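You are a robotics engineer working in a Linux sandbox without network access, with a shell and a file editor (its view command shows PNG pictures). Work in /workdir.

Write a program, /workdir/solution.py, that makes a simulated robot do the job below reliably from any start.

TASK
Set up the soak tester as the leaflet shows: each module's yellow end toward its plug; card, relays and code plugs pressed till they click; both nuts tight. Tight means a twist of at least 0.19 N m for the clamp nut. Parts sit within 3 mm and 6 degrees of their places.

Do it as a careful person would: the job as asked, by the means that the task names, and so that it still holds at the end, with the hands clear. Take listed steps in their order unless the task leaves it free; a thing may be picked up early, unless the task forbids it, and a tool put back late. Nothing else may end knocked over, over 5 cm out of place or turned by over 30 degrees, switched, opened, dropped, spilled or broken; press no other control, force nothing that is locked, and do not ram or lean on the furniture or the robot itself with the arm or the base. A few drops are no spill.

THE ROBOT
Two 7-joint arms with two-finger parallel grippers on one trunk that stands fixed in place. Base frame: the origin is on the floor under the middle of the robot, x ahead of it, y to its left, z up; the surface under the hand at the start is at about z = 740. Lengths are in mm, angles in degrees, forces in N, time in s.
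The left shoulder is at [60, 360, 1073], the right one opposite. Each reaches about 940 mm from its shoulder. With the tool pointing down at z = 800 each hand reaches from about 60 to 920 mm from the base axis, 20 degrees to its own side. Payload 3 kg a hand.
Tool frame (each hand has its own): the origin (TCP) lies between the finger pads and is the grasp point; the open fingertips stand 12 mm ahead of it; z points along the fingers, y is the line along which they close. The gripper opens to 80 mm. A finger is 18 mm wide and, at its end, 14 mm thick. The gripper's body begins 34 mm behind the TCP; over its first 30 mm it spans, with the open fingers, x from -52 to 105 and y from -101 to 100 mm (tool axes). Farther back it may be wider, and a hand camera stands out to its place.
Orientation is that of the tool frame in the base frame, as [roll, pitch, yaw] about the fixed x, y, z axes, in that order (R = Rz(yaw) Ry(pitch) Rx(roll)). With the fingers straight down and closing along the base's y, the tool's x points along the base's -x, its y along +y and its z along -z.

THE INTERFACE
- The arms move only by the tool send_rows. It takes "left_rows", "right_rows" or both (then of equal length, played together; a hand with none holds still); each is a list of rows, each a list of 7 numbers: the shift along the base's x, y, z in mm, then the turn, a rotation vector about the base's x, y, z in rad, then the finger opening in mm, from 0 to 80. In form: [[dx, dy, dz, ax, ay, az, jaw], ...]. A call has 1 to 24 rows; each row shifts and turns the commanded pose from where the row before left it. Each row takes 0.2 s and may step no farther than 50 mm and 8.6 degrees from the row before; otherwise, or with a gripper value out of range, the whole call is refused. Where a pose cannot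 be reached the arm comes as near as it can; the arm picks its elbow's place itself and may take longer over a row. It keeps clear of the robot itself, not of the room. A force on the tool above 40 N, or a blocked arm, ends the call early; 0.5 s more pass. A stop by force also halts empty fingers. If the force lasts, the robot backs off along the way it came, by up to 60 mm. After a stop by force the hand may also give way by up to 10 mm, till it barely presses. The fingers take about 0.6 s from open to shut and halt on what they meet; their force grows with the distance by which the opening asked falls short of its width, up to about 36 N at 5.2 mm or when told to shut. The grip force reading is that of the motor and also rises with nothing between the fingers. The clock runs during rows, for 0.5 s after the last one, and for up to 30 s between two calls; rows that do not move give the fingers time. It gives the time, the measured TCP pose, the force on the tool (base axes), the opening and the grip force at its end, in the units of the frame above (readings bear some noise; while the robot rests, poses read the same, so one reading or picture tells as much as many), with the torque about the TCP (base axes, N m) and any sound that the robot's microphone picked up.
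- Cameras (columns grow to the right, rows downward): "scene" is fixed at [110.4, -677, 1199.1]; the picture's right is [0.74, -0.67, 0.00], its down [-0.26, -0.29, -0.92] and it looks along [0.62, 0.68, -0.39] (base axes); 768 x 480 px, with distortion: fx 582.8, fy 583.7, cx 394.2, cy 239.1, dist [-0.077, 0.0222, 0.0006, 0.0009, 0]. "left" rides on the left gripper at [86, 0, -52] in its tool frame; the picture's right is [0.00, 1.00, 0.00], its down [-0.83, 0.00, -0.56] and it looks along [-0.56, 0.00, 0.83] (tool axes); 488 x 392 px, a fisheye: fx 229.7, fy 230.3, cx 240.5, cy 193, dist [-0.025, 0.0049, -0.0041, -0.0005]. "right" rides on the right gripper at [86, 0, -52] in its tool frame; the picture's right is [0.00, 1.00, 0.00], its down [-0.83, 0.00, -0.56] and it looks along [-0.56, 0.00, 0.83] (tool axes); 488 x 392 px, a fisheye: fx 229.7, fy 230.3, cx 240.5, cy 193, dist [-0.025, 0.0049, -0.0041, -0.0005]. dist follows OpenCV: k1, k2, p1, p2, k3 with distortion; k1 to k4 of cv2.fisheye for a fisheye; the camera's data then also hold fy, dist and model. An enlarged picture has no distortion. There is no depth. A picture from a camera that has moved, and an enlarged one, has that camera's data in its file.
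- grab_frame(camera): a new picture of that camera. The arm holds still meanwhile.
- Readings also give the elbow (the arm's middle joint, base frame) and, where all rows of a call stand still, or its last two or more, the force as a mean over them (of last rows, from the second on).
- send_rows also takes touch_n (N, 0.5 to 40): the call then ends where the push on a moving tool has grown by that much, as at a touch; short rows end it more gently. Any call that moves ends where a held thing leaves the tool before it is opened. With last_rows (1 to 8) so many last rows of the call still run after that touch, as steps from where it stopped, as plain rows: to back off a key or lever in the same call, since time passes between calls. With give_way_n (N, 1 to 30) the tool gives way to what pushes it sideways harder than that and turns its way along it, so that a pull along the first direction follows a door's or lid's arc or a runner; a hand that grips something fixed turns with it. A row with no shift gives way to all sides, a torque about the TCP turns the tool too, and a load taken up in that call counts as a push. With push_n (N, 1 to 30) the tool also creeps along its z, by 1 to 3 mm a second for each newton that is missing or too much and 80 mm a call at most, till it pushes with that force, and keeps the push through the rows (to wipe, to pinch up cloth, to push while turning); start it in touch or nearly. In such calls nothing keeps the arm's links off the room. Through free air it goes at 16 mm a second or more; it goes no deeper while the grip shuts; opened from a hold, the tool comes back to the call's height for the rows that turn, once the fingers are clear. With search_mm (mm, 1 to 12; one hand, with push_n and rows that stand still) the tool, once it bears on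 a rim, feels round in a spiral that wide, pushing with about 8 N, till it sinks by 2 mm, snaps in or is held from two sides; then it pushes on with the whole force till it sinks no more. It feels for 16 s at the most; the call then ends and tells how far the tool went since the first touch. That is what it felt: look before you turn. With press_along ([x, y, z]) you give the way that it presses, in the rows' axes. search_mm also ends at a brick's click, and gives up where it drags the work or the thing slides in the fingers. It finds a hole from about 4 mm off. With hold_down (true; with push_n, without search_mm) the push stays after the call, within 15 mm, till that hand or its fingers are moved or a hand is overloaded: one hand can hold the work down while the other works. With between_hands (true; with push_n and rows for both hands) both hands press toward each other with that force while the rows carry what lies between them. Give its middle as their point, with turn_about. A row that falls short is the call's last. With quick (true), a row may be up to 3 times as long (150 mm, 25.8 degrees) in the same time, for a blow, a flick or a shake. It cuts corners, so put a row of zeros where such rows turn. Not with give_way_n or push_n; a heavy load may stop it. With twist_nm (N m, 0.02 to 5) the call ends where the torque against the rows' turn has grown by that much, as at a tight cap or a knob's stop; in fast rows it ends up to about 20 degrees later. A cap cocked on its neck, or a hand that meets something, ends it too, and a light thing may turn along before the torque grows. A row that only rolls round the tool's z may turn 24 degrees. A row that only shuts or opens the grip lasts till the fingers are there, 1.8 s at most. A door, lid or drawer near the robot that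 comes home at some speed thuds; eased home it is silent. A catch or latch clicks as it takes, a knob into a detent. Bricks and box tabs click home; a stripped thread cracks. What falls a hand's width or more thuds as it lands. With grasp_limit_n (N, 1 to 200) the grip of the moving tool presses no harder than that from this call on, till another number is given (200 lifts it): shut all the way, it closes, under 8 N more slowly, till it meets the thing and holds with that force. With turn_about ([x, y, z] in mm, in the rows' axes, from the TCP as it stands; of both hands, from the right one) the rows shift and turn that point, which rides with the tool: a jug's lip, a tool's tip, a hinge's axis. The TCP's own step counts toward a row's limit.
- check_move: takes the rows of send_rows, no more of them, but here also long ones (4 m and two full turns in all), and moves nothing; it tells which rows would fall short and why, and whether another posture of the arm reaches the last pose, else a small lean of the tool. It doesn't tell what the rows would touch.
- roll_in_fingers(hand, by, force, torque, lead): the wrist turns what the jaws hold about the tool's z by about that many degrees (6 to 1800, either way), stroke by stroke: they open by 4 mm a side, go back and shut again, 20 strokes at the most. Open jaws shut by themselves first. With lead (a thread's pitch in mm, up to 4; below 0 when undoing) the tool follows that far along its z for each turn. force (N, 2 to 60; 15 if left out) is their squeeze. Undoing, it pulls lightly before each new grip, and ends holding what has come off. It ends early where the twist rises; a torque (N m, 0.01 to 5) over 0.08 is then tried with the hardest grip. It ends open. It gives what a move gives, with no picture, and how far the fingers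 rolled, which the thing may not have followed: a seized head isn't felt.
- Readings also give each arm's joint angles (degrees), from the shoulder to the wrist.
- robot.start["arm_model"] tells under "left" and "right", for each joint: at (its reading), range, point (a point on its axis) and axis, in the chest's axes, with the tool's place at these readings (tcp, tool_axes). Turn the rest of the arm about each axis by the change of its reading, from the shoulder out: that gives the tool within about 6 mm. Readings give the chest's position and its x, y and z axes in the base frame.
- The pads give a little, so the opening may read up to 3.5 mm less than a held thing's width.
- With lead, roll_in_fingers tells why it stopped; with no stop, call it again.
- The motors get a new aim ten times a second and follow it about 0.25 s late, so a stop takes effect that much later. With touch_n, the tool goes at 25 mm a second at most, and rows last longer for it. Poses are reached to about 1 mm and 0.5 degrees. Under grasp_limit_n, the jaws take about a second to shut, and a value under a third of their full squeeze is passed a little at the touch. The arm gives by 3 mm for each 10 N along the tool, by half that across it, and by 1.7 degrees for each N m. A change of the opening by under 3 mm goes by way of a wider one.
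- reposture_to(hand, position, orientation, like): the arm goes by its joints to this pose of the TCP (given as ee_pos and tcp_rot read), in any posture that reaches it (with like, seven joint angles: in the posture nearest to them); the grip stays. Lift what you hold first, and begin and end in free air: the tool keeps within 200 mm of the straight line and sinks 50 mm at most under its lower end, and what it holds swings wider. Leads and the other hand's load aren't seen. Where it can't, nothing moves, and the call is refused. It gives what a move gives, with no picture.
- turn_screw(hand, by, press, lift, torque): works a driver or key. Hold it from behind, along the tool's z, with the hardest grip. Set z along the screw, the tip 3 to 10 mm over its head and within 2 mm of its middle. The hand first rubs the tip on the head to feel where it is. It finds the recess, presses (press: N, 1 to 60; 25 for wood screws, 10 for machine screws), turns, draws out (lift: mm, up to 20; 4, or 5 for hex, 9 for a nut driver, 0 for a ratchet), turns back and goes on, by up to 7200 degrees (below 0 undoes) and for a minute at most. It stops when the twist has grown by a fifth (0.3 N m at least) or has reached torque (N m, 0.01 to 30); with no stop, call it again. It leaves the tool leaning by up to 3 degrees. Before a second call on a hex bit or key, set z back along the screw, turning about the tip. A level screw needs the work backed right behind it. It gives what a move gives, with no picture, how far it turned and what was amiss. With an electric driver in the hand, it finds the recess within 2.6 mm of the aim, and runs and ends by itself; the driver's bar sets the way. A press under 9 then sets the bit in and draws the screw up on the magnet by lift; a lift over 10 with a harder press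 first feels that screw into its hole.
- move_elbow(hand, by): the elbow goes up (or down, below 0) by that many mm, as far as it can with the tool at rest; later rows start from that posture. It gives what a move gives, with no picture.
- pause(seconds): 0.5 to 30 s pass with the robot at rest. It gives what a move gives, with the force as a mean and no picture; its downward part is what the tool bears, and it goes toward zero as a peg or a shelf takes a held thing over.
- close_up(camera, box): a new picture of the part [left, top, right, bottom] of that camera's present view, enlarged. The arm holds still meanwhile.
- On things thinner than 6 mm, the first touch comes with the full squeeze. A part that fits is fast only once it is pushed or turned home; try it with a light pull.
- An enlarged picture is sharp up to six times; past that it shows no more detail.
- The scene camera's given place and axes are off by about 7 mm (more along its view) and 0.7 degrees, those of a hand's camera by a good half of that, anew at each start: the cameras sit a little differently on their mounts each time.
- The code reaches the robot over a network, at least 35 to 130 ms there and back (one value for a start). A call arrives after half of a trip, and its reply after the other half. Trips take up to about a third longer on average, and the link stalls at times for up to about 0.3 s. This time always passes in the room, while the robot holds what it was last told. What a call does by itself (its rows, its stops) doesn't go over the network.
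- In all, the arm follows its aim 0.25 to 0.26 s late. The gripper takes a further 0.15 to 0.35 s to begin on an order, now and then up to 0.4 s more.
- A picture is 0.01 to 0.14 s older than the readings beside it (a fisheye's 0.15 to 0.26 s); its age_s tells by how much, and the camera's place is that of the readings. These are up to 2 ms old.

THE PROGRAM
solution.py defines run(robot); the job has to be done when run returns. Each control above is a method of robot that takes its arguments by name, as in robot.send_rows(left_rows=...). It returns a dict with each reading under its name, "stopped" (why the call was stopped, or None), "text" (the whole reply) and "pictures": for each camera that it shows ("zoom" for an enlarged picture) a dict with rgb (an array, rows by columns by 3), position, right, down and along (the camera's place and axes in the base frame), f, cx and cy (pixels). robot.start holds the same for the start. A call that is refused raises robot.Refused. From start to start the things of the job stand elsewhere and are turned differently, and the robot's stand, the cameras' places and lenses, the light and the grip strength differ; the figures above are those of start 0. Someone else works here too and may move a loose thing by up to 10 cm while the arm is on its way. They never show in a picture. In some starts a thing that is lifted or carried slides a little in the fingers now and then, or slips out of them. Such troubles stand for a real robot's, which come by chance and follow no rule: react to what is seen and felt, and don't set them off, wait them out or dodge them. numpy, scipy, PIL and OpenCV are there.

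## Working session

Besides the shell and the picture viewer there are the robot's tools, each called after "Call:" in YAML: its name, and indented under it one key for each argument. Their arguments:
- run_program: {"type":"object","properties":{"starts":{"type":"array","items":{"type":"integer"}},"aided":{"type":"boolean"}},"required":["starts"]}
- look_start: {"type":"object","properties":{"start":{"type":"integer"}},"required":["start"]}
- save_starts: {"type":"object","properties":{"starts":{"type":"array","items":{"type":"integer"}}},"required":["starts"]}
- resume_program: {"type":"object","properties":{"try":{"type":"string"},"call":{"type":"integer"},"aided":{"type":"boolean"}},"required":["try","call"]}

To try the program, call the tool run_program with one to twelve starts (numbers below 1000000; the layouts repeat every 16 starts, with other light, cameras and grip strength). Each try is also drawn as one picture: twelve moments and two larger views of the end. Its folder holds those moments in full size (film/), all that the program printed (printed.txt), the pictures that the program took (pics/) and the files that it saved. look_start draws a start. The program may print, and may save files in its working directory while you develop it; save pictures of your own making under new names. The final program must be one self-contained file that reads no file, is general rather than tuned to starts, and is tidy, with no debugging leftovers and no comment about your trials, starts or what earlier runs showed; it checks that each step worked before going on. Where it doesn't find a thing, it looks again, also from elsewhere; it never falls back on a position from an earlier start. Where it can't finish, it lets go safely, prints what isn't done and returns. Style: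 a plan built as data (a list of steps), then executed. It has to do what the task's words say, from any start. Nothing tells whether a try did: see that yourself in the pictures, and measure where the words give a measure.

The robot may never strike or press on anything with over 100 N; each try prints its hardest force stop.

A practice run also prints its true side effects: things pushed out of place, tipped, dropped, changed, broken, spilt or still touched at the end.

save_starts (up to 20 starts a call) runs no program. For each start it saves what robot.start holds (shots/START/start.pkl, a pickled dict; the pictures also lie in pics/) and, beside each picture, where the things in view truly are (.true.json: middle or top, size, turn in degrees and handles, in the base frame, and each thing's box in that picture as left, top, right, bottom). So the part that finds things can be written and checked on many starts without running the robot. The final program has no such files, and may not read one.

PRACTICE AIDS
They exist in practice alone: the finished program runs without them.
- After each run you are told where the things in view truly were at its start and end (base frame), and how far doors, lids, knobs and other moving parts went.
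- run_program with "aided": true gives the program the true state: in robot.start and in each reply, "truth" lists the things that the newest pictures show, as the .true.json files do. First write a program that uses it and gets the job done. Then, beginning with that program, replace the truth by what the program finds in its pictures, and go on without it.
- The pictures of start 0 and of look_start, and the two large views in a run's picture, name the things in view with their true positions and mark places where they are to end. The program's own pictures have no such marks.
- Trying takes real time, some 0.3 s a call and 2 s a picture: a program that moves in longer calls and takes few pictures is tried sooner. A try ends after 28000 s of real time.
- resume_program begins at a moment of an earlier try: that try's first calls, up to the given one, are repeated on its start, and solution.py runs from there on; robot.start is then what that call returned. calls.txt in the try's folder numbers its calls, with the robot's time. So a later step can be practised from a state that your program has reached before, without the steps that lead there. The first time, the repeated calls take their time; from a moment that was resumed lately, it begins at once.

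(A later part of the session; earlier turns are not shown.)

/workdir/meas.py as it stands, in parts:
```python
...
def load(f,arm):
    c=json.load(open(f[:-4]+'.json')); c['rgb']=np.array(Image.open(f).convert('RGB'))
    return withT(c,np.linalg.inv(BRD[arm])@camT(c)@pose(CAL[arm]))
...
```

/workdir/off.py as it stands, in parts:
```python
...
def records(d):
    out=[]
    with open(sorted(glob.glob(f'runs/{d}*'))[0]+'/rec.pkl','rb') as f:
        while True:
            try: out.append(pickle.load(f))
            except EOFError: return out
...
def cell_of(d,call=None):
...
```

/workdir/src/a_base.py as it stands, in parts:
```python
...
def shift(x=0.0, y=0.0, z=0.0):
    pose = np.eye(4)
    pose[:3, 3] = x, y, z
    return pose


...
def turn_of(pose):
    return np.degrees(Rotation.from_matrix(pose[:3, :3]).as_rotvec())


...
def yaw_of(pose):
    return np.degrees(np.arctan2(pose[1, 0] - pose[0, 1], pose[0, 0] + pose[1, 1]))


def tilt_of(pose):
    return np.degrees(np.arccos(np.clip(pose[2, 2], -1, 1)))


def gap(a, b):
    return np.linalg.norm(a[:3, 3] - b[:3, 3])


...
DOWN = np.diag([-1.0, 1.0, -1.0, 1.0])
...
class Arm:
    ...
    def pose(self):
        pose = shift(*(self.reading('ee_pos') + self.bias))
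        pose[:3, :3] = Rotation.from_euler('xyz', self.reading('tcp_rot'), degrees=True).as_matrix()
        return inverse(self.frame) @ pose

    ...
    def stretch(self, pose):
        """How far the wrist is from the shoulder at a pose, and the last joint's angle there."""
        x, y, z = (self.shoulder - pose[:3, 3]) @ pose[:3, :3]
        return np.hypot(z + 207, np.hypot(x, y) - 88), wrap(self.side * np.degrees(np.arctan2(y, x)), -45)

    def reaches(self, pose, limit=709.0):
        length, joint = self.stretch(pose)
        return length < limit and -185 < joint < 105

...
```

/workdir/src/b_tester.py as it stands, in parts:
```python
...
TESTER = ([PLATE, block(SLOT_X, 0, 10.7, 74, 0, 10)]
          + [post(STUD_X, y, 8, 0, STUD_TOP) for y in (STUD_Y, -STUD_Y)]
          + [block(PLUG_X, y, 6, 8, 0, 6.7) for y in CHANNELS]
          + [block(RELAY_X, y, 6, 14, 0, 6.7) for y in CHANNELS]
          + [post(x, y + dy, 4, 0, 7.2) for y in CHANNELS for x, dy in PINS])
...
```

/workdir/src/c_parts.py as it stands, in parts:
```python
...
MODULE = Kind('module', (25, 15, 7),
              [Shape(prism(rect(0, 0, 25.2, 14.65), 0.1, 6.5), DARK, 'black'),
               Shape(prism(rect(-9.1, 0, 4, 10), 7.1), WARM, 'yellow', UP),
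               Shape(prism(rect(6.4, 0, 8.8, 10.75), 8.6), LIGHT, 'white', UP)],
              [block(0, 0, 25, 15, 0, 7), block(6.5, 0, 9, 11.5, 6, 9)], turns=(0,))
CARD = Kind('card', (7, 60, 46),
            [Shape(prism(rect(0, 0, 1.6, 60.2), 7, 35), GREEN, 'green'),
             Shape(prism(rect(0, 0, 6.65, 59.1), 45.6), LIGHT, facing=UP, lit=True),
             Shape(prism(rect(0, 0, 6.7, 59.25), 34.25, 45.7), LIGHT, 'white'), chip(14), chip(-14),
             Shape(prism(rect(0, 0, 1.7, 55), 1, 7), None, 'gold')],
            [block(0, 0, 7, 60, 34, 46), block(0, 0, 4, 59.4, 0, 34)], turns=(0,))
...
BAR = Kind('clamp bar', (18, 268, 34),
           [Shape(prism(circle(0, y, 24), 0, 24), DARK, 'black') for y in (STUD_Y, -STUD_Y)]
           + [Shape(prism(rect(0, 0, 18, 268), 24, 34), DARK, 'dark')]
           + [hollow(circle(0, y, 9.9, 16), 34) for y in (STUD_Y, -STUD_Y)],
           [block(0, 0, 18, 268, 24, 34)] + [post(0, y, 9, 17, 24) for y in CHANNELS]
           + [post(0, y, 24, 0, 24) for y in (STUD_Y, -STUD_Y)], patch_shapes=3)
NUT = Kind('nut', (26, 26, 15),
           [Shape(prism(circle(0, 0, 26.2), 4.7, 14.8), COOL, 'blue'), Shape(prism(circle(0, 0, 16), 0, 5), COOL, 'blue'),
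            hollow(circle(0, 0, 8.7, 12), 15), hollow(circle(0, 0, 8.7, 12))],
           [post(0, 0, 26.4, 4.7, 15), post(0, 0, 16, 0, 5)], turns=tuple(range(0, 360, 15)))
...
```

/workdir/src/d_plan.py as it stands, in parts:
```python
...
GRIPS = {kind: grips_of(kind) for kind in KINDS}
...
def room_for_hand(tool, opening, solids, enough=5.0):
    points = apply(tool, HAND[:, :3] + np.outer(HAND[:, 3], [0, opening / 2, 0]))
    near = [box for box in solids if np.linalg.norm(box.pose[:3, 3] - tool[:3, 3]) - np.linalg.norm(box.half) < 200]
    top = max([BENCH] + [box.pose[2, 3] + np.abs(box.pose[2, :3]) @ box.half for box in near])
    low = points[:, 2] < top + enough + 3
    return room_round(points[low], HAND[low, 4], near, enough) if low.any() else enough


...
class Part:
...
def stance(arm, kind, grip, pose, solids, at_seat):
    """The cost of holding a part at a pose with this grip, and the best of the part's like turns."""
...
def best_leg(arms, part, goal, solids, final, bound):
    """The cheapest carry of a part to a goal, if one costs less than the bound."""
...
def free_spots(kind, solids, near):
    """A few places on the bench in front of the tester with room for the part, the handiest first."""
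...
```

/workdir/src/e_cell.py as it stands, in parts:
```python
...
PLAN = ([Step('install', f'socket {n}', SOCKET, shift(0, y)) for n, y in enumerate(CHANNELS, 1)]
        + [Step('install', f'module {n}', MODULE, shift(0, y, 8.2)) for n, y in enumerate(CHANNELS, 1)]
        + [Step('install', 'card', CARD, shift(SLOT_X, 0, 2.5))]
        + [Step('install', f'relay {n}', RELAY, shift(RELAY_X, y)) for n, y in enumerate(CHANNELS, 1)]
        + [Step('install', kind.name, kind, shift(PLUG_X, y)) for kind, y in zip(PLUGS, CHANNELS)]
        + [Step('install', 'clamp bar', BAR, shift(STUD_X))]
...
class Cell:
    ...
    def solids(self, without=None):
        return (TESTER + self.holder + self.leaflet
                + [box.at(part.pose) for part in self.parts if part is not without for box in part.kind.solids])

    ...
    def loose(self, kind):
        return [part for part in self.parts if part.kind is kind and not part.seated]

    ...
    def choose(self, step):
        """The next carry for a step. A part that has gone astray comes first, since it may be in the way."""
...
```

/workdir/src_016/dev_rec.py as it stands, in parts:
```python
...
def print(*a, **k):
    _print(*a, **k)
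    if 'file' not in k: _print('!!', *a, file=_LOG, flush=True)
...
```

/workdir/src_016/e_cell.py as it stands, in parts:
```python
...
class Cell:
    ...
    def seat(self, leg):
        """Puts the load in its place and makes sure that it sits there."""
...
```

View /tmp/a.png

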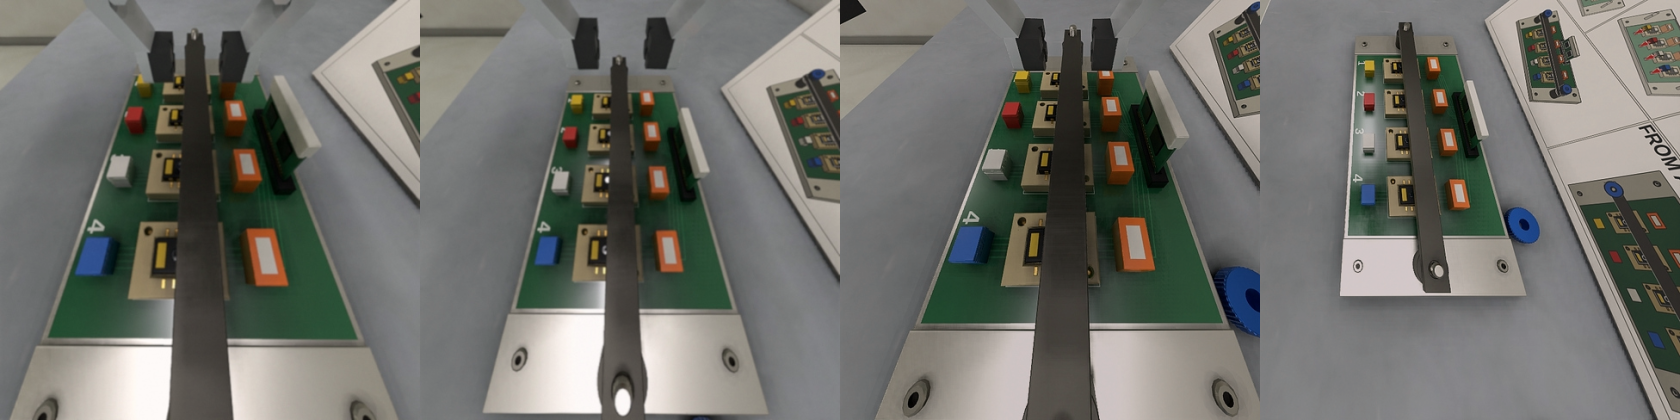

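View /workdir/runs/020_start41/film/11_2648s.png

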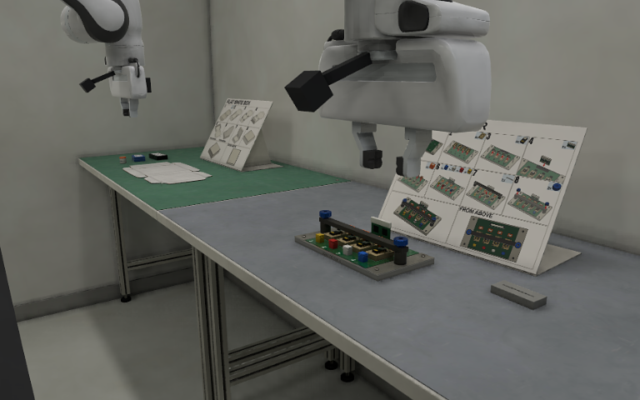

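```bash
cd /workdir && for d in runs/019_* runs/020_* runs/016_*; do sed 's/  */ /g' $d/log.txt | awk -v d=$d '/^LOST card/{l=$0; f=1} f&&/-> \(array/{sub(/.*-> /,""); print substr(d,6), substr(l,10,70), "=>", $0; f=0}' | sed 's/array//g' | cut -c1-170; done; grep -h "^LOST" runs/016_*/log.txt runs/015_*/log.txt | cut -c1-120
```

```text
019_start32  from [ 125.11 -341.87 -8. ] stop [65.89 -9.8 59.89] call 432  => (([104.91, -70.3 , -4.54]), ([-0.96, 0. , -0.27]), -3) call 470
019_start33  from [ 151.78 -336.64 -7.86] stop [66.28 0.52 60.31] call 459  => (([103.78, -60.28, -4.6 ]), ([-0.96, 0. , -0.29]), -3) call 487
019_start35  from [ 56.15 -296.6 -7.84] stop [ 60.46 -171.87 57.42] call 437  => (([ 95.13, -199.06, -11.22]), ([-1. , 0. , 0.08]), 76) call 474
019_start36  from [ 139.93 -335.91 -7.81] stop [ 65.61 -336.6 59.71] call 480  => (([ 106.53, -336.87, -2.46]), ([-0.87, -0. , 0.49]), 34) call 509
019_start36  from [ 90.48 -348.08 -14.73] stop [ 4.33 -204.53 39.8 ] call 562  => (([ 32.14, -254.21, -4.46]), ([-0.98, -0.22, -0.01]), 33) call 590
020_start38  from [ 110.92 -330.09 -7.8 ] stop [ 92.53 -185.39 56.44] call 999  => (([ 117.16, -252.26, -11.68]), ([-1. , 0. , 0.1]), -25) call 1027
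020_start40  from [ 112.42 -331.96 -7.95] stop [ 65.58 -278.09 57.15] call 449  => (([ 76.46, -329.77, -1.94]), ([-0.84, 0.01, 0.55]), 29) call 478
020_start41  from [ 79.89 -333.23 -7.83] stop [ 64.73 -122.22 58.41] call 552  => (([ 51.5 , -178.76, -0.93]), ([-0.93, -0.35, 0.08]), 158) call 580
020_start41  from [ 74.42 -179.32 -2.82] stop [-158.9 -62.28 29.38] call 594  => (([-155.49, -126.88, -11.73]), ([-0.99, 0. , 0.1 ]), -112) call 630
020_start42  from [ 96.52 -361.51 -7.96] stop [ 66.4 -191.4 60.84] call 615  => (([ 70.26, -231.91, 2.16]), ([-0.94, -0.28, -0.21]), -20) call 643
020_start43  from [ 151.01 -313.77 -7.33] stop [ 97.55 -113.58 58.04] call 637  => (([ 125.05, -181.16, -11.55]), ([-1. , 0.01, 0.08]), 1) call 665
020_start43  from [-171.67 62.11 -12.86] stop [-116.5 88.93 43.28] call 756  => (([-86.22, 91.11, -2.77]), ([-0.96, 0.21, 0.2 ]), -36) call 783
020_start44  from [ 76.48 -305.61 -7.69] stop [64.48 0.01 60.1 ] call 444  => (([144.42, -9.27, -11.85]), ([-1. , -0. , -0.02]), 30) call 480
020_start45  from [ 63.93 -339.02 -7.92] stop [66.45 -0.81 65.99] call 600  => (([88.52, 20.31, 19.49]), ([-0.07, -0.22, 0.97]), 175) call 628
020_start46  from [ 87.32 -316.04 -7.75] stop [66.91 -8.31 60.79] call 444  => (([114.66, -46.75, -4.6 ]), ([-0.96, 0.25, 0.1 ]), 127) call 472
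020_start47  from [ 150.33 -305.35 -7.33] stop [ 75.01 -31.32 60.97] call 544  => (([ 116.62, -111.28, -11.52]), ([-0.99, -0. , 0.1 ]), -12) call 573
020_start48  from [ 124.8 -342.24 -7.95] stop [ 95.68 -171.35 58.43] call 311  => (([ 143.3 , -224.24, -12.39]), ([-1. , -0.01, 0.03]), 14) call 339
020_start49  from [ 151.82 -337.45 -8.03] stop [66.48 -1.01 59.25] call 562  => (([66.65, 0.09, 25.86]), ([0.03, 0. , 1. ]), 0) call 616
020_start49  from [67.32 0.13 2.87] stop [65.18 0.34 60.87] call 630  => (([66.87, 0.29, 26.41]), ([0.06, 0. , 1. ]), 0) call 665
LOST socket from [-112.61  207.34  -14.11] stop [-0.47 24.14 90.26] call 113 
LOST socket from [ 29.98 228.05 -14.2 ] stop [-94.62 131.07  89.7 ] call 158 
LOST socket from [-17.56 190.24 -14.18] stop [-116.74   24.11   88.6 ] call 196 
LOST module from [-13.69 291.77 -14.37] stop [ -8.99 168.17  89.72] call 305 
LOST module from [-28.97 339.46 -13.8 ] stop [-25.18 203.29  90.13] call 365 
LOST socket from [-130.     0.   -13.8] stop [-88.06 -71.54  91.64] call 194 
LOST card from [  63.6  -339.     -7.86] stop [ 62.58 -17.97  91.72] call 469 
```

```bash
cd /workdir && sed 's/  */ /g' runs/020_start43/log.txt | awk '/^card call/{f=1} /^relay 1/{f=0} /^right nut|^left nut/{f=1} f' | grep -v "^ seen [12]" | sed 's/array//g' | cut -c1-250 | head -50
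```

```text
card call 623 right final 7.2 [ 151.01 -313.77] 8 grip 60.0 [ 0. 0. 42.89] [ 0. -30. 0.]
 seen 3 [-0.21 0.11 0.16] 0.94 0.81 z -7.2
 grip 59.1 [-0.01 0.07 -0.31] [-0.1 0. -0.01] 0.79
!! card: test drop
TROUBLE call 636 [ 97.55 -113.68 58.04] [ 13. 64. 1. 67. -15. 20. 23.]
LOST card from [ 151.01 -313.77 -7.33] stop [ 97.55 -113.58 58.04] call 637 
survey 0 {'card': 1} [([221.15, -21.57])]
 odd [([ 97.15, -113.6 , 37.07])] [([ 117.05, -179.84, -5.8 ]), ([ 78.84, -65.34, 9. ]), ([ 33.17, -121.95, 9. ]), ([-63.49, -88.43, 9. ]), ([-63.05, 89.48, 9. ]), ([138.42, 288.78, -5.8 ])]
 locate card 996/0.84/85 locate card 996/0.84/85 606/0.96/86 -> (([ 125.05, -181.16, -11.55]), ([-1. , 0.01, 0.08]), 1) call 665
card call 665 right via [-171.33 59.62] [-0.98 0. -0.17] 24.7 [ 102.13 -181.33] 1 grip 60.0 [-13.27 0. 38.03] [160. 0. -83.]
!! card: the card is not where it was
TROUBLE call 670 [ 69.62 -130.74 78.84] [ 8. 56. 1. 81. -54. 7. -120.]
survey 1 {'card': 1} [([221.15, -21.57])]
 odd [([ 125.05, -181.16, -11.55])] [([ 117.55, -178.26, -5.8 ]), ([ 41.87, -116.28, 9. ]), ([ -40.56, -125.12, 9. ]), ([-60.82, -7.11, -5.8 ]), ([-63.41, 51.74, 9. ]), ([141.01, 289.86, -5.8 ])]
 locate card 973/0.81/84 973/0.81/84 locate card 972/0.81/84 580/0.92/85 -> (([ 124.9 , -181.13, -11.34]), ([-1. , -0.01, 0.1 ]), 0) call 708
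card call 708 right via [-171.33 59.62] [-0.98 0. -0.17] 23.7 [ 102.01 -181.15] 0 grip 60.0 [-13.27 0. 38.03] [160. 0. -83.]
 seen 3 [0.3 0.13 0.17] 0.78 0.88 z -13.0
 grip 59.5 [-0. 0.04 0.18] [-0.14 0. 0.1 ] 0.87
 PIVOT? 0.87
 hand [-0.04 0.11 -3.71] [0. 6.73 0.03] 0.97 59.5
 down 0.96 [ 46. 48. -14. 98. -13. 38. -73.]
 locate card 1161/0.76/86 locate card 1162/0.76/86 828/0.85/86 locate card 635/0.43/91 469/0.33/88 locate card 1162/0.76/86 1159/0.76/86 -> (([-160.18, 42.24, -11.31]), ([-1. , -0.01, 0.07]), -60) call 735
card call 735 right final 21.0 [-171.67 62.11] -60 grip 60.0 [-12.64 0. 42.1 ] [ 90. -0. -156.]
 REPOSTURE right [ 123. 20. -139. 143. 17. 54. -28.]
 seen 3 [ 0.14 -0.02 -0.43] 0.85 0.94 z -15.3
 grip 58.8 [-0.19 -0.11 0.11] [ 0.04 -0. 0.1 ] 0.99
 PIVOT? 0.9
 hand [-7.48 -0.5 6.48] [ -0.06 -11.65 0.1 ] 0.78 58.8
!! card: the right arm was stopped: stopped in row 6 (right hand): the arm was blocked (forearm on something outside); 
TROUBLE call 751 [48.53 6.39 72.67] [ 63. 89. -63. 80. 6. -15. -109.]
!! card: test drop
TROUBLE call 755 [-116.6 88.83 43.28] [ 48. 48. -15. 96. 19. 23. -86.]
LOST card from [-171.67 62.11 -12.86] stop [-116.5 88.93 43.28] call 756 
survey 3 {'card': 1} [([221.15, -21.57])]
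 odd [([-115.58, 97.05, 27.42])] [([-97.18, 87.13, -5.8 ]), ([-40.44, 120.88, 9. ]), ([138.6 , 290.85, -5.8 ]), ([-63.17, -88.32, 9. ]), ([-226.75, 86.57, -5.8 ]), ([127.69, 151.01, -5.8 ])]
 locate card 1050/0.74/80 1044/0.74/79 locate card 1044/0.74/79 699/0.80/79 locate card 174/0.21/84 222/0.18/4 locate card 1044/0.74/79 172/0.21/84 -> (([-86.22, 91.11, -2.77]), ([-0.96, 0.21, 0.2 ]), -36) call 783
card call 783 right final 18.1 [-101.4 107.79] -36 grip 60.0 [-11.35 0. 44.19] [ 0. -40. 0.]
 seen 3 [ 0.29 0.4 -0.09] 0.78 0.82 z -10.6
 grip 59.1 [ 0.29 0.33 -0.61] [ 0.02 0. -0.01] 0.62
 PIVOT? 0.53
 hand [-4.53 -0.03 1.53] [0.01 7.97 0.37] 0.68 59.1
 over (0, 0) [0.33 0.39] left 8.14 of 0.0 [0.33 0.29] [ 0.7 -0.9 0.9] 
 over (1.1, 0) [-0.27 0.08] left 7.83 of 0.0 [1.13 0.08] [ 0.9 -1.6 -0.3] 
 PIVOT? 0.63
 hand [-0.62 0.07 0.06] [0.07 0.01 0.23] 0.63 58.8
 over (-1.1, 0) [-0.61 -0.18] left 9.64 of 0.0 [ 0.39 -0.28] [-0.5 0.1 1.7] 
 over (0, 0.9) [ 0.4 -0.09] left 8.19 of 0.0 [ 0.8 -0.49] [1.8 0.3 0.3] 
 over (0, -0.9) [ 0.38 -0.39] left 1.64 of 0.0 [1.09 0.5 ] [3.7 0. 2.7] snap
left nut call 1191 right via [-130. 60.] [0. 0. 1.] 0.8 [ 66.17 -227.89] -4 grip 26.0 [ 0. 0. 16.6] [ 0. -4. 0.]
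 seen 3 [ 0.07 0.05 -0.15] 0.98 0.94 z -13.5
```

```bash
cd /workdir && sed 's/  */ /g' runs/020_start43/log.txt | awk '/^clamp bar call/{f=1} f' | grep -v "^ seen [12]\|^ roll" | sed 's/array//g' | cut -c1-200 | head -44; grep -c . runs/020_start43/log.txt; python - <<'E'
import json
for t in json.load(open('/workdir/shots/11/pics/000_scene.true.json'))['things']:
    if 'nut' in t['name']: print(t['name'],t.get('middle'))
E
```

```text
clamp bar call 1147 left via [-130. 40.] [0. 0. 1.] 4.5 [ 94.94 280.56] -3 grip 20.0 [ 0. 0. 29.] [-11. -11. 90.]
 seen 3 [-0.03 0.06 0.2 ] 0.87 0.7 z -14.8
 grip 19.3 [ 1.14 0.34 -1.95] [ 0.05 -0.84 -0.47] 0.96
 hand [ 0.04 -0.58 0.19] [ 0.07 -0.25 0.08] 0.95 19.3
 down -2.76 [ 18. 59. 18. 73. -10. 62. -56.]
clamp bar call 1166 right final 3.7 [-130. 40.] 0 grip 18.0 [ 0. 0. 29.6] [ 3. -3. 90.]
 seen 3 [-0.17 0.07 0.01] 0.89 1.0 z -14.4
 grip 17.8 [-0.02 0.05 -0.16] [-0.01 0.03 -0.08] 1.0
 hand [-0.07 0.17 -0.27] [-0.01 -0.19 0.08] 0.89 17.8
 over (0, 0) [ 0.38 -0.73] left -0.65 of 0.0 [-0.47 -0.38] [ 1.7 -1.3 -1.3] 
 seated [-0.49 0.21 -0.37] [-0.05 -0.16 -0.07] 0.61
left nut call 1191 right via [-130. 60.] [0. 0. 1.] 0.8 [ 66.17 -227.89] -4 grip 26.0 [ 0. 0. 16.6] [ 0. -4. 0.]
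 seen 3 [ 0.07 0.05 -0.15] 0.98 0.94 z -13.5
 grip 24.4 [0. 0.02 0.61] [-0.04 -0. 0. ] 0.97
 hand [-0. -0. -0.06] [-0.01 -0. 0. ] 1.0 24.4
 down 0.21 [37. 50. -5. 92. 4. 34. 31.]
left nut call 1209 left final 0.6 [-130. 60.] 0 grip 26.0 [ 0. 0. 16.] [0. 0. 0.]
 seen 3 [-0.1 -0.18 -0.44] 0.89 0.75 z -14.0
 grip 24.8 [-0. 0. -0.2] [ 0.03 -0. 0. ] 1.0
!! left nut: test drop
TROUBLE call 1223 [ 8.19 120.78 65.98] snap [18. 64. 7. 55. -7. 62. 24.]
LOST nut from [-130. 60. -13.8] stop [ 8.19 120.78 65.98] call 1224 snap
survey 0 {} [([221.15, -21.57])]
 locate nut 549/0.98/1 548/0.98/1 locate nut 548/0.98/1 457/0.81/179 -> (([-106.28, 119.93, -6.71]), ([-0., 0., 1.]), -126) call 1251
left nut call 1251 left final 0.8 [-106.28 119.93] -6 grip 26.0 [ 0. 0. 16.] [0. 0. 0.]
 REPOSTURE right [ 125. 21. -140. 144. 17. 54. -28.]
 seen 3 [-0.04 0. -0.1 ] 0.97 0.95 z -14.0
 grip 24.5 [-0. 0.01 0.55] [ 0.03 -0. 0. ] 0.99
 hand [-0. -0.03 -0.02] [ 0.01 -0. -0. ] 1.0 24.5
 on stud 8.01 [-0.11 0.13] [-0.2 -0.1 -1. ] 1271 66.99860171002416 -183.00139828997584
 caught 7.11 [0.07 0.08] [-0.3 1.9 6.3] None
 seated [ 0.02 -0.11 -0.17] [-0.56 0.61 0. ] 0.99
!! right nut: no nut is within reach
TROUBLE call 1280 [-33.82 65.08 164.58] [ 15. 52. 18. 64. -16. 66. -92.]
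survey 0 {} [([221.15, -21.57])]
!! right nut: no nut is within reach
TROUBLE call 1300 [ -98.74 -330.31 225.8 ] [ -2. 18. 0. 108. 0. 54. -2.]
survey 1 {} [([221.15, -21.57])]
!! right nut: no nut is within reach
TROUBLE call 1328 [-69.27 440.92 199.95] [ 1. 25. -4. 102. 2. 53. -4.]
survey 2 {} [([221.15, -21.57])]
!! right nut: no nut is within reach
TROUBLE call 1348 [-140.98 -389.31 259.15] [-11. 10. 3. 115. -1. 55. -7.]
survey 3 {} [([221.15, -21.57])]
390
```

```bash
cd /workdir && cat > t4.py <<'E'
from off import *
import os
for d in sorted(os.listdir('runs')):
    if d[:3] not in ('016','019','020'): continue
    c=cell_of(d); n=int(d.split('start')[1])
    print(d,n%16,[(p.kind.name[:5],*p.pose[:2,3].round().astype(int).tolist()) for p in c.parts if p.kind is NUT or p.pose[0,3]>85 and p.kind not in (BAR,CARD)])
E
python t4.py | sort -k2 -n
```

```text
016_start16 0 [('nut', 12, -155), ('nut', 104, -245)]
019_start32 0 [('nut', 12, -155), ('nut', 104, -245)]
020_start48 0 [('nut', 13, -155), ('nut', 104, -245)]
016_start17 1 [('nut', 62, -293), ('nut', 70, -205)]
019_start33 1 [('nut', 71, -205), ('nut', 63, -292)]
020_start49 1 [('nut', 63, -293), ('nut', 71, -205)]
016_start18 2 [('nut', 60, -235), ('nut', 126, -220)]
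019_start34 2 [('nut', 60, -235), ('nut', 125, -220)]
016_start19 3 [('nut', 52, -157), ('nut', 138, -168)]
019_start35 3 [('nut', 138, -168), ('nut', 52, -157)]
019_start36 4 [('nut', 52, -212), ('nut', 59, -283)]
016_start21 5 [('nut', 43, -192), ('nut', 117, -200)]
019_start37 5 [('nut', 43, -192), ('nut', 117, -200)]
016_start22 6 [('nut', 76, -208), ('nut', 143, -174)]
020_start38 6 [('nut', 76, -207), ('nut', 143, -174)]
020_start39 7 [('relay', 106, -133), ('nut', -19, -153), ('nut', 118, -193)]
016_start24 8 [('nut', 36, -283), ('nut', 61, -173)]
020_start40 8 [('nut', 36, -283), ('nut', 61, -173)]
020_start41 9 [('relay', 110, -180), ('relay', 119, -241), ('nut', 51, -157), ('nut', 75, -239)]
016_start26 10 [('nut', 64, -241), ('nut', 72, -172)]
020_start42 10 [('nut', 64, -242), ('nut', 71, -173)]
020_start43 11 [('nut', 66, -228), ('nut', 99, -94)]
016_start28 12 [('nut', 92, -196), ('nut', 107, -140)]
020_start44 12 [('nut', 92, -195), ('nut', 108, -139)]
016_start29 13 [('nut', 143, -270), ('nut', 96, -92)]
020_start45 13 [('nut', 143, -270), ('nut', 97, -92)]
016_start30 14 [('nut', 40, -166), ('nut', 69, -219)]
020_start46 14 [('nut', 40, -166), ('nut', 69, -220)]
016_start31 15 [('nut', 41, -286), ('nut', 62, -197)]
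020_start47 15 [('nut', 41, -286), ('nut', 62, -197)]
```

```bash
cd /workdir && for d in 016_start29 016_start28 016_start22 016_start19 020_start41 019_start34; do echo $d; grep "nut call\|^!!" runs/$d/log.txt | grep nut | sed 's/  */ /g' | cut -c1-200; done; grep -l "" runs/*start11/log.txt runs/*start13/log.txt runs/*start27/log.txt 2>/dev/null; grep "nut call" runs/015_start13/log.txt | cut -c1-200
```

```text
016_start29
016_start28
left nut call 637 right via [-130. 60.] 1.9 [ 91.76 -195.56] 4 grip 26.0 [ 0. 0. 17.61] [ 0. -12. 0.]
left nut call 655 left final 0.6 [-130. 60.] 0 grip 26.0 [ 0. 0. 16.] [0. 0. 0.]
right nut call 696 right via [-190. -60.] 5.0 [ 107.48 -139.64] 16 grip 26.0 [ 0. 0. 18.35] [ 0. -20. 0.]
right nut call 715 right final 0.6 [-190. -60.] 0 grip 26.0 [ 0. 0. 16.] [0. 0. 0.]
016_start22
left nut call 570 right via [-130. 60.] 1.1 [ 76.42 -207.93] 6 grip 26.0 [ 0. 0. 17.14] [ 0. -8. 0.]
left nut call 588 left final 0.6 [-130. 60.] 0 grip 26.0 [ 0. 0. 16.] [0. 0. 0.]
right nut call 630 right via [-190. -60.] 18.2 [ 143.41 -174.29] 178 grip 26.0 [ 0. 0. 18.98] [ 0. 40. 0.]
right nut call 650 right final 0.6 [-190. -60.] 0 grip 26.0 [ 0. 0. 16.] [0. 0. 0.]
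016_start19
left nut call 544 right via [-190. 60.] 3.4 [ 52.39 -157.3 ] -84 grip 26.0 [ 0. 0. 16.6] [0. 4. 0.]
left nut call 563 left final 0.6 [-190. 60.] 0 grip 26.0 [ 0. 0. 16.] [0. 0. 0.]
right nut call 606 right via [-130. -60.] 15.9 [ 138.45 -168.19] 179 grip 26.0 [ 0. 0. 18.99] [ 0. 35. 0.]
right nut call 626 right final 0.6 [-130. -60.] 0 grip 26.0 [ 0. 0. 16.] [0. 0. 0.]
020_start41
left nut call 1114 right via [-130. 60.] [0. 0. 1.] 1.2 [ 74.47 -238.58] 3 grip 26.0 [ 0. 0. 17.14] [ 0. -8. 0.]
left nut call 1132 left final 0.6 [-130. 60.] 0 grip 26.0 [ 0. 0. 16.] [0. 0. 0.]
right nut call 1160 right final 7.7 [ 51.36 -156.81] 89 grip 26.0 [ 0. 0. 20.] [0. 0. 0.]
!! right nut: test drop
right nut call 1203 right final 2.6 [ 49.84 -157.37] -82 grip 26.0 [ 0. 0. 16.] [0. 0. 0.]
019_start34
left nut call 1036 right via [-130. 60.] [0. 0. 1.] 0.9 [ 60. -235.5] -3 grip 26.0 [ 0. 0. 16.6] [ 0. -4. 0.]
left nut call 1054 left final 0.6 [-130. 60.] 0 grip 26.0 [ 0. 0. 16.] [0. 0. 0.]
right nut call 1082 right via [-130. -60.] [0. 0. 1.] 5.4 [ 125.61 -219.85] 5 grip 26.0 [ 0. 0. 18.68] [ 0. -25. 0.]
right nut call 1101 right final 0.6 [-130. -60.] 0 grip 26.0 [ 0. 0. 16.] [0. 0. 0.]
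runs/014_start11/log.txt
```

```bash
cd /workdir && cat > t6.py <<'E'
from off import *
import off,sys
RUNS={n%16:d for d,n in [(f'020_start{n}',n) for n in range(38,50)]+[(f'019_start{n}',n) for n in range(34,38)]}
for L in [int(a) for a in sys.argv[1:]] or range(16):
    cell=cell_of(RUNS[L]); t=time.time(); out=[]; total=0
    if hasattr(cell,'hard_to_get'):
        for part in cell.hard_to_get():
            leg=cell.to_front(part); out.append(f'EARLY {part.kind.name} {part.pose[:2,3].round()} '+(f'{leg.cost:.0f}->{leg.goal[:2,3]}' if leg else 'NONE'))
            if leg: part.pose=leg.goal; total+=1
    for step in off.PLAN:
        if step.action!='install': continue
        for n in range(4):
            try: leg=cell.choose(step)
            except Trouble as e: out.append(f'FAIL {step.name}'); break
            total+=1
            if leg.cost>11 or tilt_of(leg.goal)>1: out.append(f'{step.name}:{leg.cost:.0f}{"" if leg.final else "v"}')
            leg.part.pose=leg.goal
            if leg.final: leg.part.seated=True; break
    print(L,total,'carries',round(time.time()-t),'s',*out,flush=True)
E
(python t6.py 0 1 2 3 4 5 6 7 > /tmp/o1 2>&1 &  python t6.py 8 9 10 11 12 13 14 15 > /tmp/o2 2>&1; wait); cat /tmp/o1 /tmp/o2
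```

```text
0 23 carries 45 s socket 3:15 module 3:12 FAIL module 4 clamp bar:14v
1 26 carries 61 s module 3:12
2 27 carries 56 s socket 2:14 module 3:12
3 26 carries 46 s socket 2:14 module 3:12 right nut:16v
4 25 carries 56 s socket 2:14 module 3:12
5 26 carries 55 s socket 2:15 socket 3:15 module 3:12
6 26 carries 57 s module 3:12 right nut:17v
7 26 carries 65 s socket 2:14 module 3:12 relay 4:18
8 26 carries 58 s socket 2:14 module 3:12
9 23 carries 43 s module 3:12 FAIL module 4
10 26 carries 55 s module 3:12 relay 4:15 clamp bar:14v
11 25 carries 72 s socket 2:14 module 3:12 relay 3:17 yellow plug:11 FAIL right nut
12 27 carries 66 s module 3:12
13 25 carries 89 s module 3:12 relay 1:11 clamp bar:12v left nut:13v FAIL right nut
14 25 carries 58 s module 3:12
15 27 carries 64 s card:20 red plug:16v
```

```bash
cd /workdir && cat > t4.py <<'E'
from off import *
import off,sys
for d in ('020_start48','020_start41'):
    cell=cell_of(d)
    for step in off.PLAN[:7]:
        for n in range(4):
            leg=cell.choose(step); leg.part.pose=leg.goal
            if leg.final: leg.part.seated=True; break
    step=off.PLAN[7]; part=cell.loose(MODULE)[0]; print(d,part.pose[:3,3],yaw_of(part.pose),[ (p.kind.name,p.pose[:2,3].round()) for p in cell.parts if gap(p.pose,part.pose)<160])
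    for spot in free_spots(MODULE,cell.solids(),(-120,step.seat[1,3]/2+40)):
        a=best_leg(cell.arms,Part(MODULE,spot),step.seat,cell.solids(),True,np.inf); b=best_leg(cell.arms,part,spot,cell.solids(part),False,np.inf)
        print(spot[:2,3],a and (round(a.cost,1),a.arm.name),b and (round(b.cost,1),b.arm.name))
    for g in GRIPS[MODULE][:400]:
        r=[(arm.name,round(room_for_hand(shift(z=0.75)@step.seat@g.tool,g.width+4,cell.solids(part)),2)) for arm in cell.arms if arm.reaches(step.seat@g.tool)]
        if r and r[0][1]>0.3: print(g.width,turn_of(g.tool@DOWN).round(),g.tool[:3,3],round(g.cost,1),r)
E
python t4.py | head -60
```

```text
Traceback (most recent call last):
  File "/workdir/t4.py", line 9, in <module>
    step=off.PLAN[7]; part=cell.loose(MODULE)[0]; print(d,part.pose[:3,3],yaw_of(part.pose),[ (p.kind.name,p.pose[:2,3].round()) for p in cell.parts if gap(p.pose,part.pose)<160])
                           ~~~~~~~~~~~~~~~~~~^^^
IndexError: list index out of range
```

```bash
cd /workdir && cat > t4.py <<'E'
from off import *
import off,sys
for d in ('020_start43','020_start45'):
    cell=cell_of(d)
    part=max(cell.loose(NUT),key=lambda p:p.pose[1,3]); print(d,part.pose[:3,3],[ (p.kind.name,p.pose[:2,3].round()) for p in cell.parts if gap(p.pose,part.pose)<130])
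    for name,solids in (('now',cell.solids(part)),('tester only',TESTER+cell.leaflet)):
        rows=[]
        for g,arm in product(GRIPS[NUT],cell.arms):
            c,pose=stance(arm,NUT,g,part.pose,solids,False)
            if c<np.inf: rows.append((g.cost+c,g.cost,turn_of(g.tool@DOWN)[1],g.tool[2,3],yaw_of(pose),room_for_hand(pose@g.tool,33,solids),arm.stretch(pose@g.tool)[0]))
        print(name); print(np.array(sorted(rows)[:6]))
E
python t4.py
```

```text
020_start43 [ 98.72 -93.97 -13.87] [('relay', array([  41., -184.])), ('nut', array([ 99., -94.]))]
now
[[   9.6     4.34   25.     18.68 -177.32    3.93  700.94]
 [  11.75    6.25   30.     18.89 -177.32    3.36  692.57]
 [  13.82    8.91   25.     22.68 -177.32    5.    700.03]
 [  15.73   10.82   30.     22.89 -177.32    5.    691.56]
 [  18.28   13.08   35.     22.99  167.68    2.99  690.94]
 [  18.37    8.51   35.     18.99  167.68    0.9   691.98]]
tester only
[[   9.6     4.34   25.     18.68 -177.32    3.93  700.94]
 [  11.75    6.25   30.     18.89 -177.32    3.36  692.57]
 [  13.82    8.91   25.     22.68 -177.32    5.    700.03]
 [  15.73   10.82   30.     22.89 -177.32    5.    691.56]
 [  18.28   13.08   35.     22.99  167.68    2.99  690.94]
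 [  18.37    8.51   35.     18.99  167.68    0.9   691.98]]
020_start45 [ 96.68 -92.   -13.93] [('nut', array([ 97., -92.])), ('red plug', array([  26., -171.]))]
now
[[  9.7    4.34  25.    18.68 178.97   3.87 700.55]
 [ 11.6    6.25  30.    18.89 178.97   3.87 692.25]
 [ 13.92   8.91  25.    22.68 178.97   5.   699.63]
 [ 14.05   8.51  35.    18.99 178.97   3.46 685.8 ]
 [ 15.83  10.82  30.    22.89 178.97   5.   691.24]
 [ 18.08  13.08  35.    22.99 178.97   5.   684.7 ]]
tester only
[[  9.7    4.34  25.    18.68 178.97   3.87 700.55]
 [ 11.6    6.25  30.    18.89 178.97   3.87 692.25]
 [ 13.92   8.91  25.    22.68 178.97   5.   699.63]
 [ 14.05   8.51  35.    18.99 178.97   3.46 685.8 ]
 [ 15.83  10.82  30.    22.89 178.97   5.   691.24]
 [ 18.08  13.08  35.    22.99 178.97   5.   684.7 ]]
```

```bash
cd /workdir && cat > t4.py <<'E'
from off import *
import sys,os,re
for d in sorted(os.listdir('runs')):
    if d[:3] not in ('019','020'): continue
    R=records(d)
    for i,(name,kw,r) in enumerate(R):
        if name=='send_rows' and ('out of reach' in r['text'] or r['stopped'] and 'blocked' in r['stopped']):
            arm='left' if 'left_rows' in kw else 'right'
            prev=next(R[j][2] for j in range(i-1,-1,-1) if arm+'_joint angles' in R[j][2])
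            m=re.search(r'[^\n]*(out of reach|blocked)[^\n]*',r['text']).group(0)
            print(d[4:],i,arm,len(kw[arm+'_rows']),np.array(r[arm+'_ee_pos']).round(),np.array(r[arm+'_tcp_rot']).round(),np.array(prev[arm+'_joint angles']).round(),'->',np.array(r[arm+'_joint angles']).round(),'|',m[:170])
E
python t4.py | sed 's/  */ /g; s/\. / /g; s/\.\]/]/g'; python - <<'E'
import pickle
s=pickle.load(open('/workdir/shots/11/start.pkl','rb'))
print([j['range'] for j in s['arm_model']['left']['joints']] if 'joints' in s['arm_model']['left'] else s['arm_model']['left'])
E
```

```text
start35 207 right 8 [616 36 830] [180 -4 -87] [ 164 -77 -105 93 -79 79 -20] -> [164 -94 -90 88 -96 93 -22] | right hand out of reach, approached as far as the arm can: row 2 (row 2: joint 1 at its end (1 is at the shoulder); short by 8.0 mm and 0.0 degrees)
start35 211 right 18 [618 36 851] [-180 -4 -87] [164 -93 -89 88 -95 94 -22] -> [164 -90 -91 88 -91 92 -22] | right hand out of reach, approached as far as the arm can: row 1 (row 1: joint 1 at its end (1 is at the shoulder); short by 8.0 mm and 0.0 degrees)
start38 471 left 24 [782 82 820] [ 180 4 -180] [ 146 -74 -124 78 -68 59 35] -> [164 -95 -90 63 -97 85 47] | left hand out of reach, approached as far as the arm can: row 16 (row 16: joint 1 at its end (1 is at the shoulder); short by 7.0 mm and 0.0 degrees)
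start38 818 left 22 [662 -19 780] [-180 -0 180] [ 152 -70 -132 75 -55 59 30] -> [164 -99 -92 80 -98 86 64] | left hand out of reach, approached as far as the arm can: row 18 (row 18: joint 1, 2 at its end (1 is at the shoulder); short by 21.0 mm and 0.0 degrees)
start39 260 left 23 [725 23 786] [-180 4 -178] [ 144 -56 -134 104 -60 43 51] -> [ 164 -99 -91 72 -101 84 59] | left hand out of reach, approached as far as the arm can: row 17 (row 17: joint 1, 2 at its end (1 is at the shoulder); short by 12.0 mm and 1.0 degrees)
start40 626 left 10 [548 -46 846] [162 -43 -5] [ 111 59 -70 129 122 32 -209] -> [ 121 99 -77 123 136 48 -209] | left hand out of reach, approached as far as the arm can: row 4 (row 4: joint 2, 7 at its end (1 is at the shoulder); short by 3.0 mm and 2.0 degrees)
start40 669 left 10 [549 -40 850] [162 -42 -4] [ 111 59 -70 129 122 33 -208] -> [ 121 99 -78 124 136 50 -208] | left hand out of reach, approached as far as the arm can: row 4 (row 4: joint 2, 7 at its end (1 is at the shoulder); short by 6.0 mm and 3.0 degrees)
start40 704 left 10 [550 -46 850] [163 -42 -6] [ 112 58 -70 129 122 32 -208] -> [ 121 99 -78 123 135 49 -209] | left hand out of reach, approached as far as the arm can: row 4 (row 4: joint 2, 7 at its end (1 is at the shoulder); short by 3.0 mm and 2.0 degrees)
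start40 739 left 10 [547 -50 849] [164 -43 -7] [ 111 58 -70 129 121 32 -209] -> [ 121 99 -78 122 134 48 -209] | left hand out of reach, approached as far as the arm can: row 5 (row 5: joint 2, 7 at its end (1 is at the shoulder); short by 17.0 mm and 7.0 degrees)
start40 784 left 8 [574 -67 833] [-180 -50 -31] [ 56 44 -8 120 19 -33 -179] -> [ 63 45 -23 122 2 -33 -160] | left hand out of reach, approached as far as the arm can: row 3 (row 3: joint 6 at its end (1 is at the shoulder); short by 17.0 mm and 0.0 degrees)
start41 258 left 24 [727 22 785] [180 4 179] [ 142 -52 -135 112 -62 39 41] -> [ 164 -99 -91 72 -102 84 55] | left hand out of reach, approached as far as the arm can: row 19 (row 19: joint 1, 2 at its end (1 is at the shoulder); short by 9.0 mm and 0.0 degrees)
start41 858 left 14 [721 30 783] [-180 0 -170] [ 163 -63 -130 96 -59 53 117] -> [164 -99 -91 71 -98 86 64] | left hand out of reach, approached as far as the arm can: row 10 (row 10: joint 1, 2 at its end (1 is at the shoulder); short by 14.0 mm and 7.0 degrees)
start41 935 right 13 [729 -39 785] [ 180 -0 -179] [ 144 -51 -130 118 -62 42 33] -> [164 -97 -93 69 -95 85 52] | right hand out of reach, approached as far as the arm can: row 12 (row 12: joint 1, 2 at its end (1 is at the shoulder); short by 7.0 mm and 1.0 degrees)
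start43 751 right 8 [828 -44 826] [180 -68 1] [ 56 80 -52 79 -3 -12 -114] -> [ 63 89 -63 80 6 -15 -109] | stopped in row 6 (right hand): the arm was blocked (forearm on something outside); the commanded pose is now the measured one
start44 167 left 9 [756 65 830] [-180 0 -162] [ 157 -63 -125 85 -55 62 62] -> [164 -94 -90 66 -93 88 67] | left hand out of reach, approached as far as the arm can: row 6 (row 6: joint 1 at its end (1 is at the shoulder); short by 7.0 mm and 0.0 degrees)
start49 1084 left 9 [711 20 823] [ 180 -0 -150] [ 162 -63 -123 90 -58 61 84] -> [164 -93 -92 73 -92 87 87] | left hand out of reach, approached as far as the arm can: row 4 (row 4: joint 1 at its end (1 is at the shoulder); short by 5.0 mm and 0.0 degrees)
start49 1492 right 5 [644 -88 773] [-180 -53 -60] [ 164 -99 -99 95 -136 121 -48] -> [ 164 -98 -99 96 -136 121 -48] | right hand out of reach, approached as far as the arm can: row 2 (row 2: joint 1, 2 at its end (1 is at the shoulder); short by 4.0 mm and 1.0 degrees)
start49 1494 right 4 [644 -88 773] [-180 -53 -60] [ 164 -98 -99 96 -136 121 -48] -> [ 164 -98 -99 96 -136 121 -48] | right hand out of reach, approached as far as the arm can: row 1 (row 1: joint 1, 2 at its end (1 is at the shoulder); short by 6.0 mm and 2.0 degrees)
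start49 1496 right 4 [644 -88 772] [-180 -54 -60] [ 164 -98 -99 96 -136 121 -48] -> [ 164 -98 -100 95 -136 122 -47] | right hand out of reach, approached as far as the arm can: row 1 (row 1: joint 1, 2 at its end (1 is at the shoulder); short by 6.0 mm and 2.0 degrees)
start49 1498 right 4 [644 -88 772] [-180 -54 -60] [ 164 -98 -100 95 -136 122 -47] -> [ 164 -98 -100 95 -136 122 -47] | right hand out of reach, approached as far as the arm can: row 1 (row 1: joint 1, 2 at its end (1 is at the shoulder); short by 5.0 mm and 2.0 degrees)
start49 1500 right 4 [644 -89 772] [-180 -54 -60] [ 164 -98 -100 95 -136 122 -47] -> [ 164 -98 -100 96 -136 122 -47] | right hand out of reach, approached as far as the arm can: row 1 (row 1: joint 1, 2 at its end (1 is at the shoulder); short by 6.0 mm and 2.0 degrees)
{'at': [6.39, -1.86, 2.46, 123.68, 0.09, 58.18, 8.77], 'range': [[-164.0, 164.0], [-99.0, 99.0], [-164.0, 164.0], [6.0, 174.0], [-164.0, 164.0], [-33.0, 179.0], [-209.0, 119.0]], 'point': [[60.0, 360.0, 0.0], [60.0, 360.0, 0.0], [49.8, 361.1, 315.8], [131.3, 348.5, 318.5], [496.7, 291.8, 186.2], [496.7, 291.8, 186.2], [583.6, 278.3, 79.1]], 'axis': [[0.0, 0.0, -1.0], [0.1113, 0.9938, 0.0], [0.0323, -0.0036, -0.9995], [0.1538, 0.9881, 0.0014], [-0.8397, 0.13, 0.5272], [0.153, 0.9882, 0.0], [0.0001, 0.0, 1.0]], 'slides': [False, False, False, False, False, False, False], 'tcp': [583.6, 278.3, -20.9], 'tool_axes': [[-1.0, 0.0004, 0.0001], [0.0004, 1.0, 0.0], [-0.0001, 0.0, -1.0]]}
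```

```bash
cd /workdir && cat > t4.py <<'E'
from off import *
import sys,os,re
for d,arm,c in (('020_start39','left',260),('020_start44','left',167),('020_start41','right',935)):
    R=records(d); rows=[]
    for i,(name,kw,r) in enumerate(R[:c+1]):
        if (arm+'_rows' in kw or name=='reposture_to' and kw['hand']==arm): rows.append((i,name,np.array(r[arm+'_ee_pos']).round(),np.array(r[arm+'_tcp_rot']).round(),np.array(r[arm+'_joint angles']).round()))
    k=max(j for j,r in enumerate(rows) if abs(r[4][0])<70 and abs(r[4][2])<70)
    print(d,c)
    for r in rows[k-3:k+4]: print(*r)
E
python t4.py | sed 's/  */ /g; s/\. / /g; s/\.\]/]/g'; grep -c REPOSTURE runs/02*/log.txt | tr '\n' ' '
```

```text
020_start39 260
219 send_rows [ 626 -110 858] [180 30 135] [ 42 40 -0 104 18 6 -21]
221 send_rows [696 -67 851] [ 180 0 -135] [ 51 59 -27 65 26 62 68]
223 send_rows [ 626 -137 857] [-180 30 -135] [ 75 63 -43 71 10 58 91]
225 send_rows [ 479 470 1020] [-180 -0 180] [ 56 -41 -66 141 -41 65 16]
249 send_rows [756 349 818] [-180 4 -172] [ 141 -58 -131 92 -55 52 38]
251 send_rows [767 250 817] [-180 4 -172] [ 152 -61 -131 86 -54 55 44]
253 send_rows [767 251 817] [-180 4 -172] [ 152 -61 -131 86 -54 55 44]
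020_start44 167
158 send_rows [665 90 857] [180 30 135] [ 14 32 14 117 42 4 -62]
160 send_rows [735 133 852] [ 180 0 -135] [ 43 49 -31 86 29 54 48]
162 send_rows [665 64 857] [ 180 30 -135] [ 76 52 -51 104 14 35 74]
164 send_rows [ 481 469 1021] [ 180 0 -180] [ 56 -40 -66 141 -40 64 16]
165 send_rows [731 147 829] [ 180 -0 -162] [ 157 -63 -125 85 -55 62 62]
167 send_rows [756 65 830] [-180 0 -162] [164 -94 -90 66 -93 88 67]
020_start41 935
896 send_rows [595 126 833] [-180 0 -45] [ 24 50 23 82 -22 52 -81]
898 send_rows [644 62 842] [-180 30 -135] [ 26 41 10 107 -1 3 -12]
900 send_rows [643 75 841] [-180 30 135] [ 74 58 -42 83 7 49 88]
902 send_rows [ 482 -472 1022] [ 180 0 -180] [ 55 -39 -65 141 -39 64 15]
924 send_rows [ 645 -135 824] [-180 0 -158] [ 152 -52 -126 106 -54 52 30]
926 send_rows [ 687 -230 825] [ 180 0 -158] [ 144 -54 -126 103 -54 53 20]
928 send_rows [ 687 -230 825] [ 180 0 -158] [ 144 -54 -126 103 -54 53 20]
runs/020_start38/log.txt:10 runs/020_start39/log.txt:6 runs/020_start40/log.txt:14 runs/020_start41/log.txt:8 runs/020_start42/log.txt:8 runs/020_start43/log.txt:8 runs/020_start44/log.txt:2 runs/020_start45/log.txt:4 runs/020_start46/log.txt:3 runs/020_start47/log.txt:5 runs/020_start48/log.txt:1 runs/020_start49/log.txt:12 
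```

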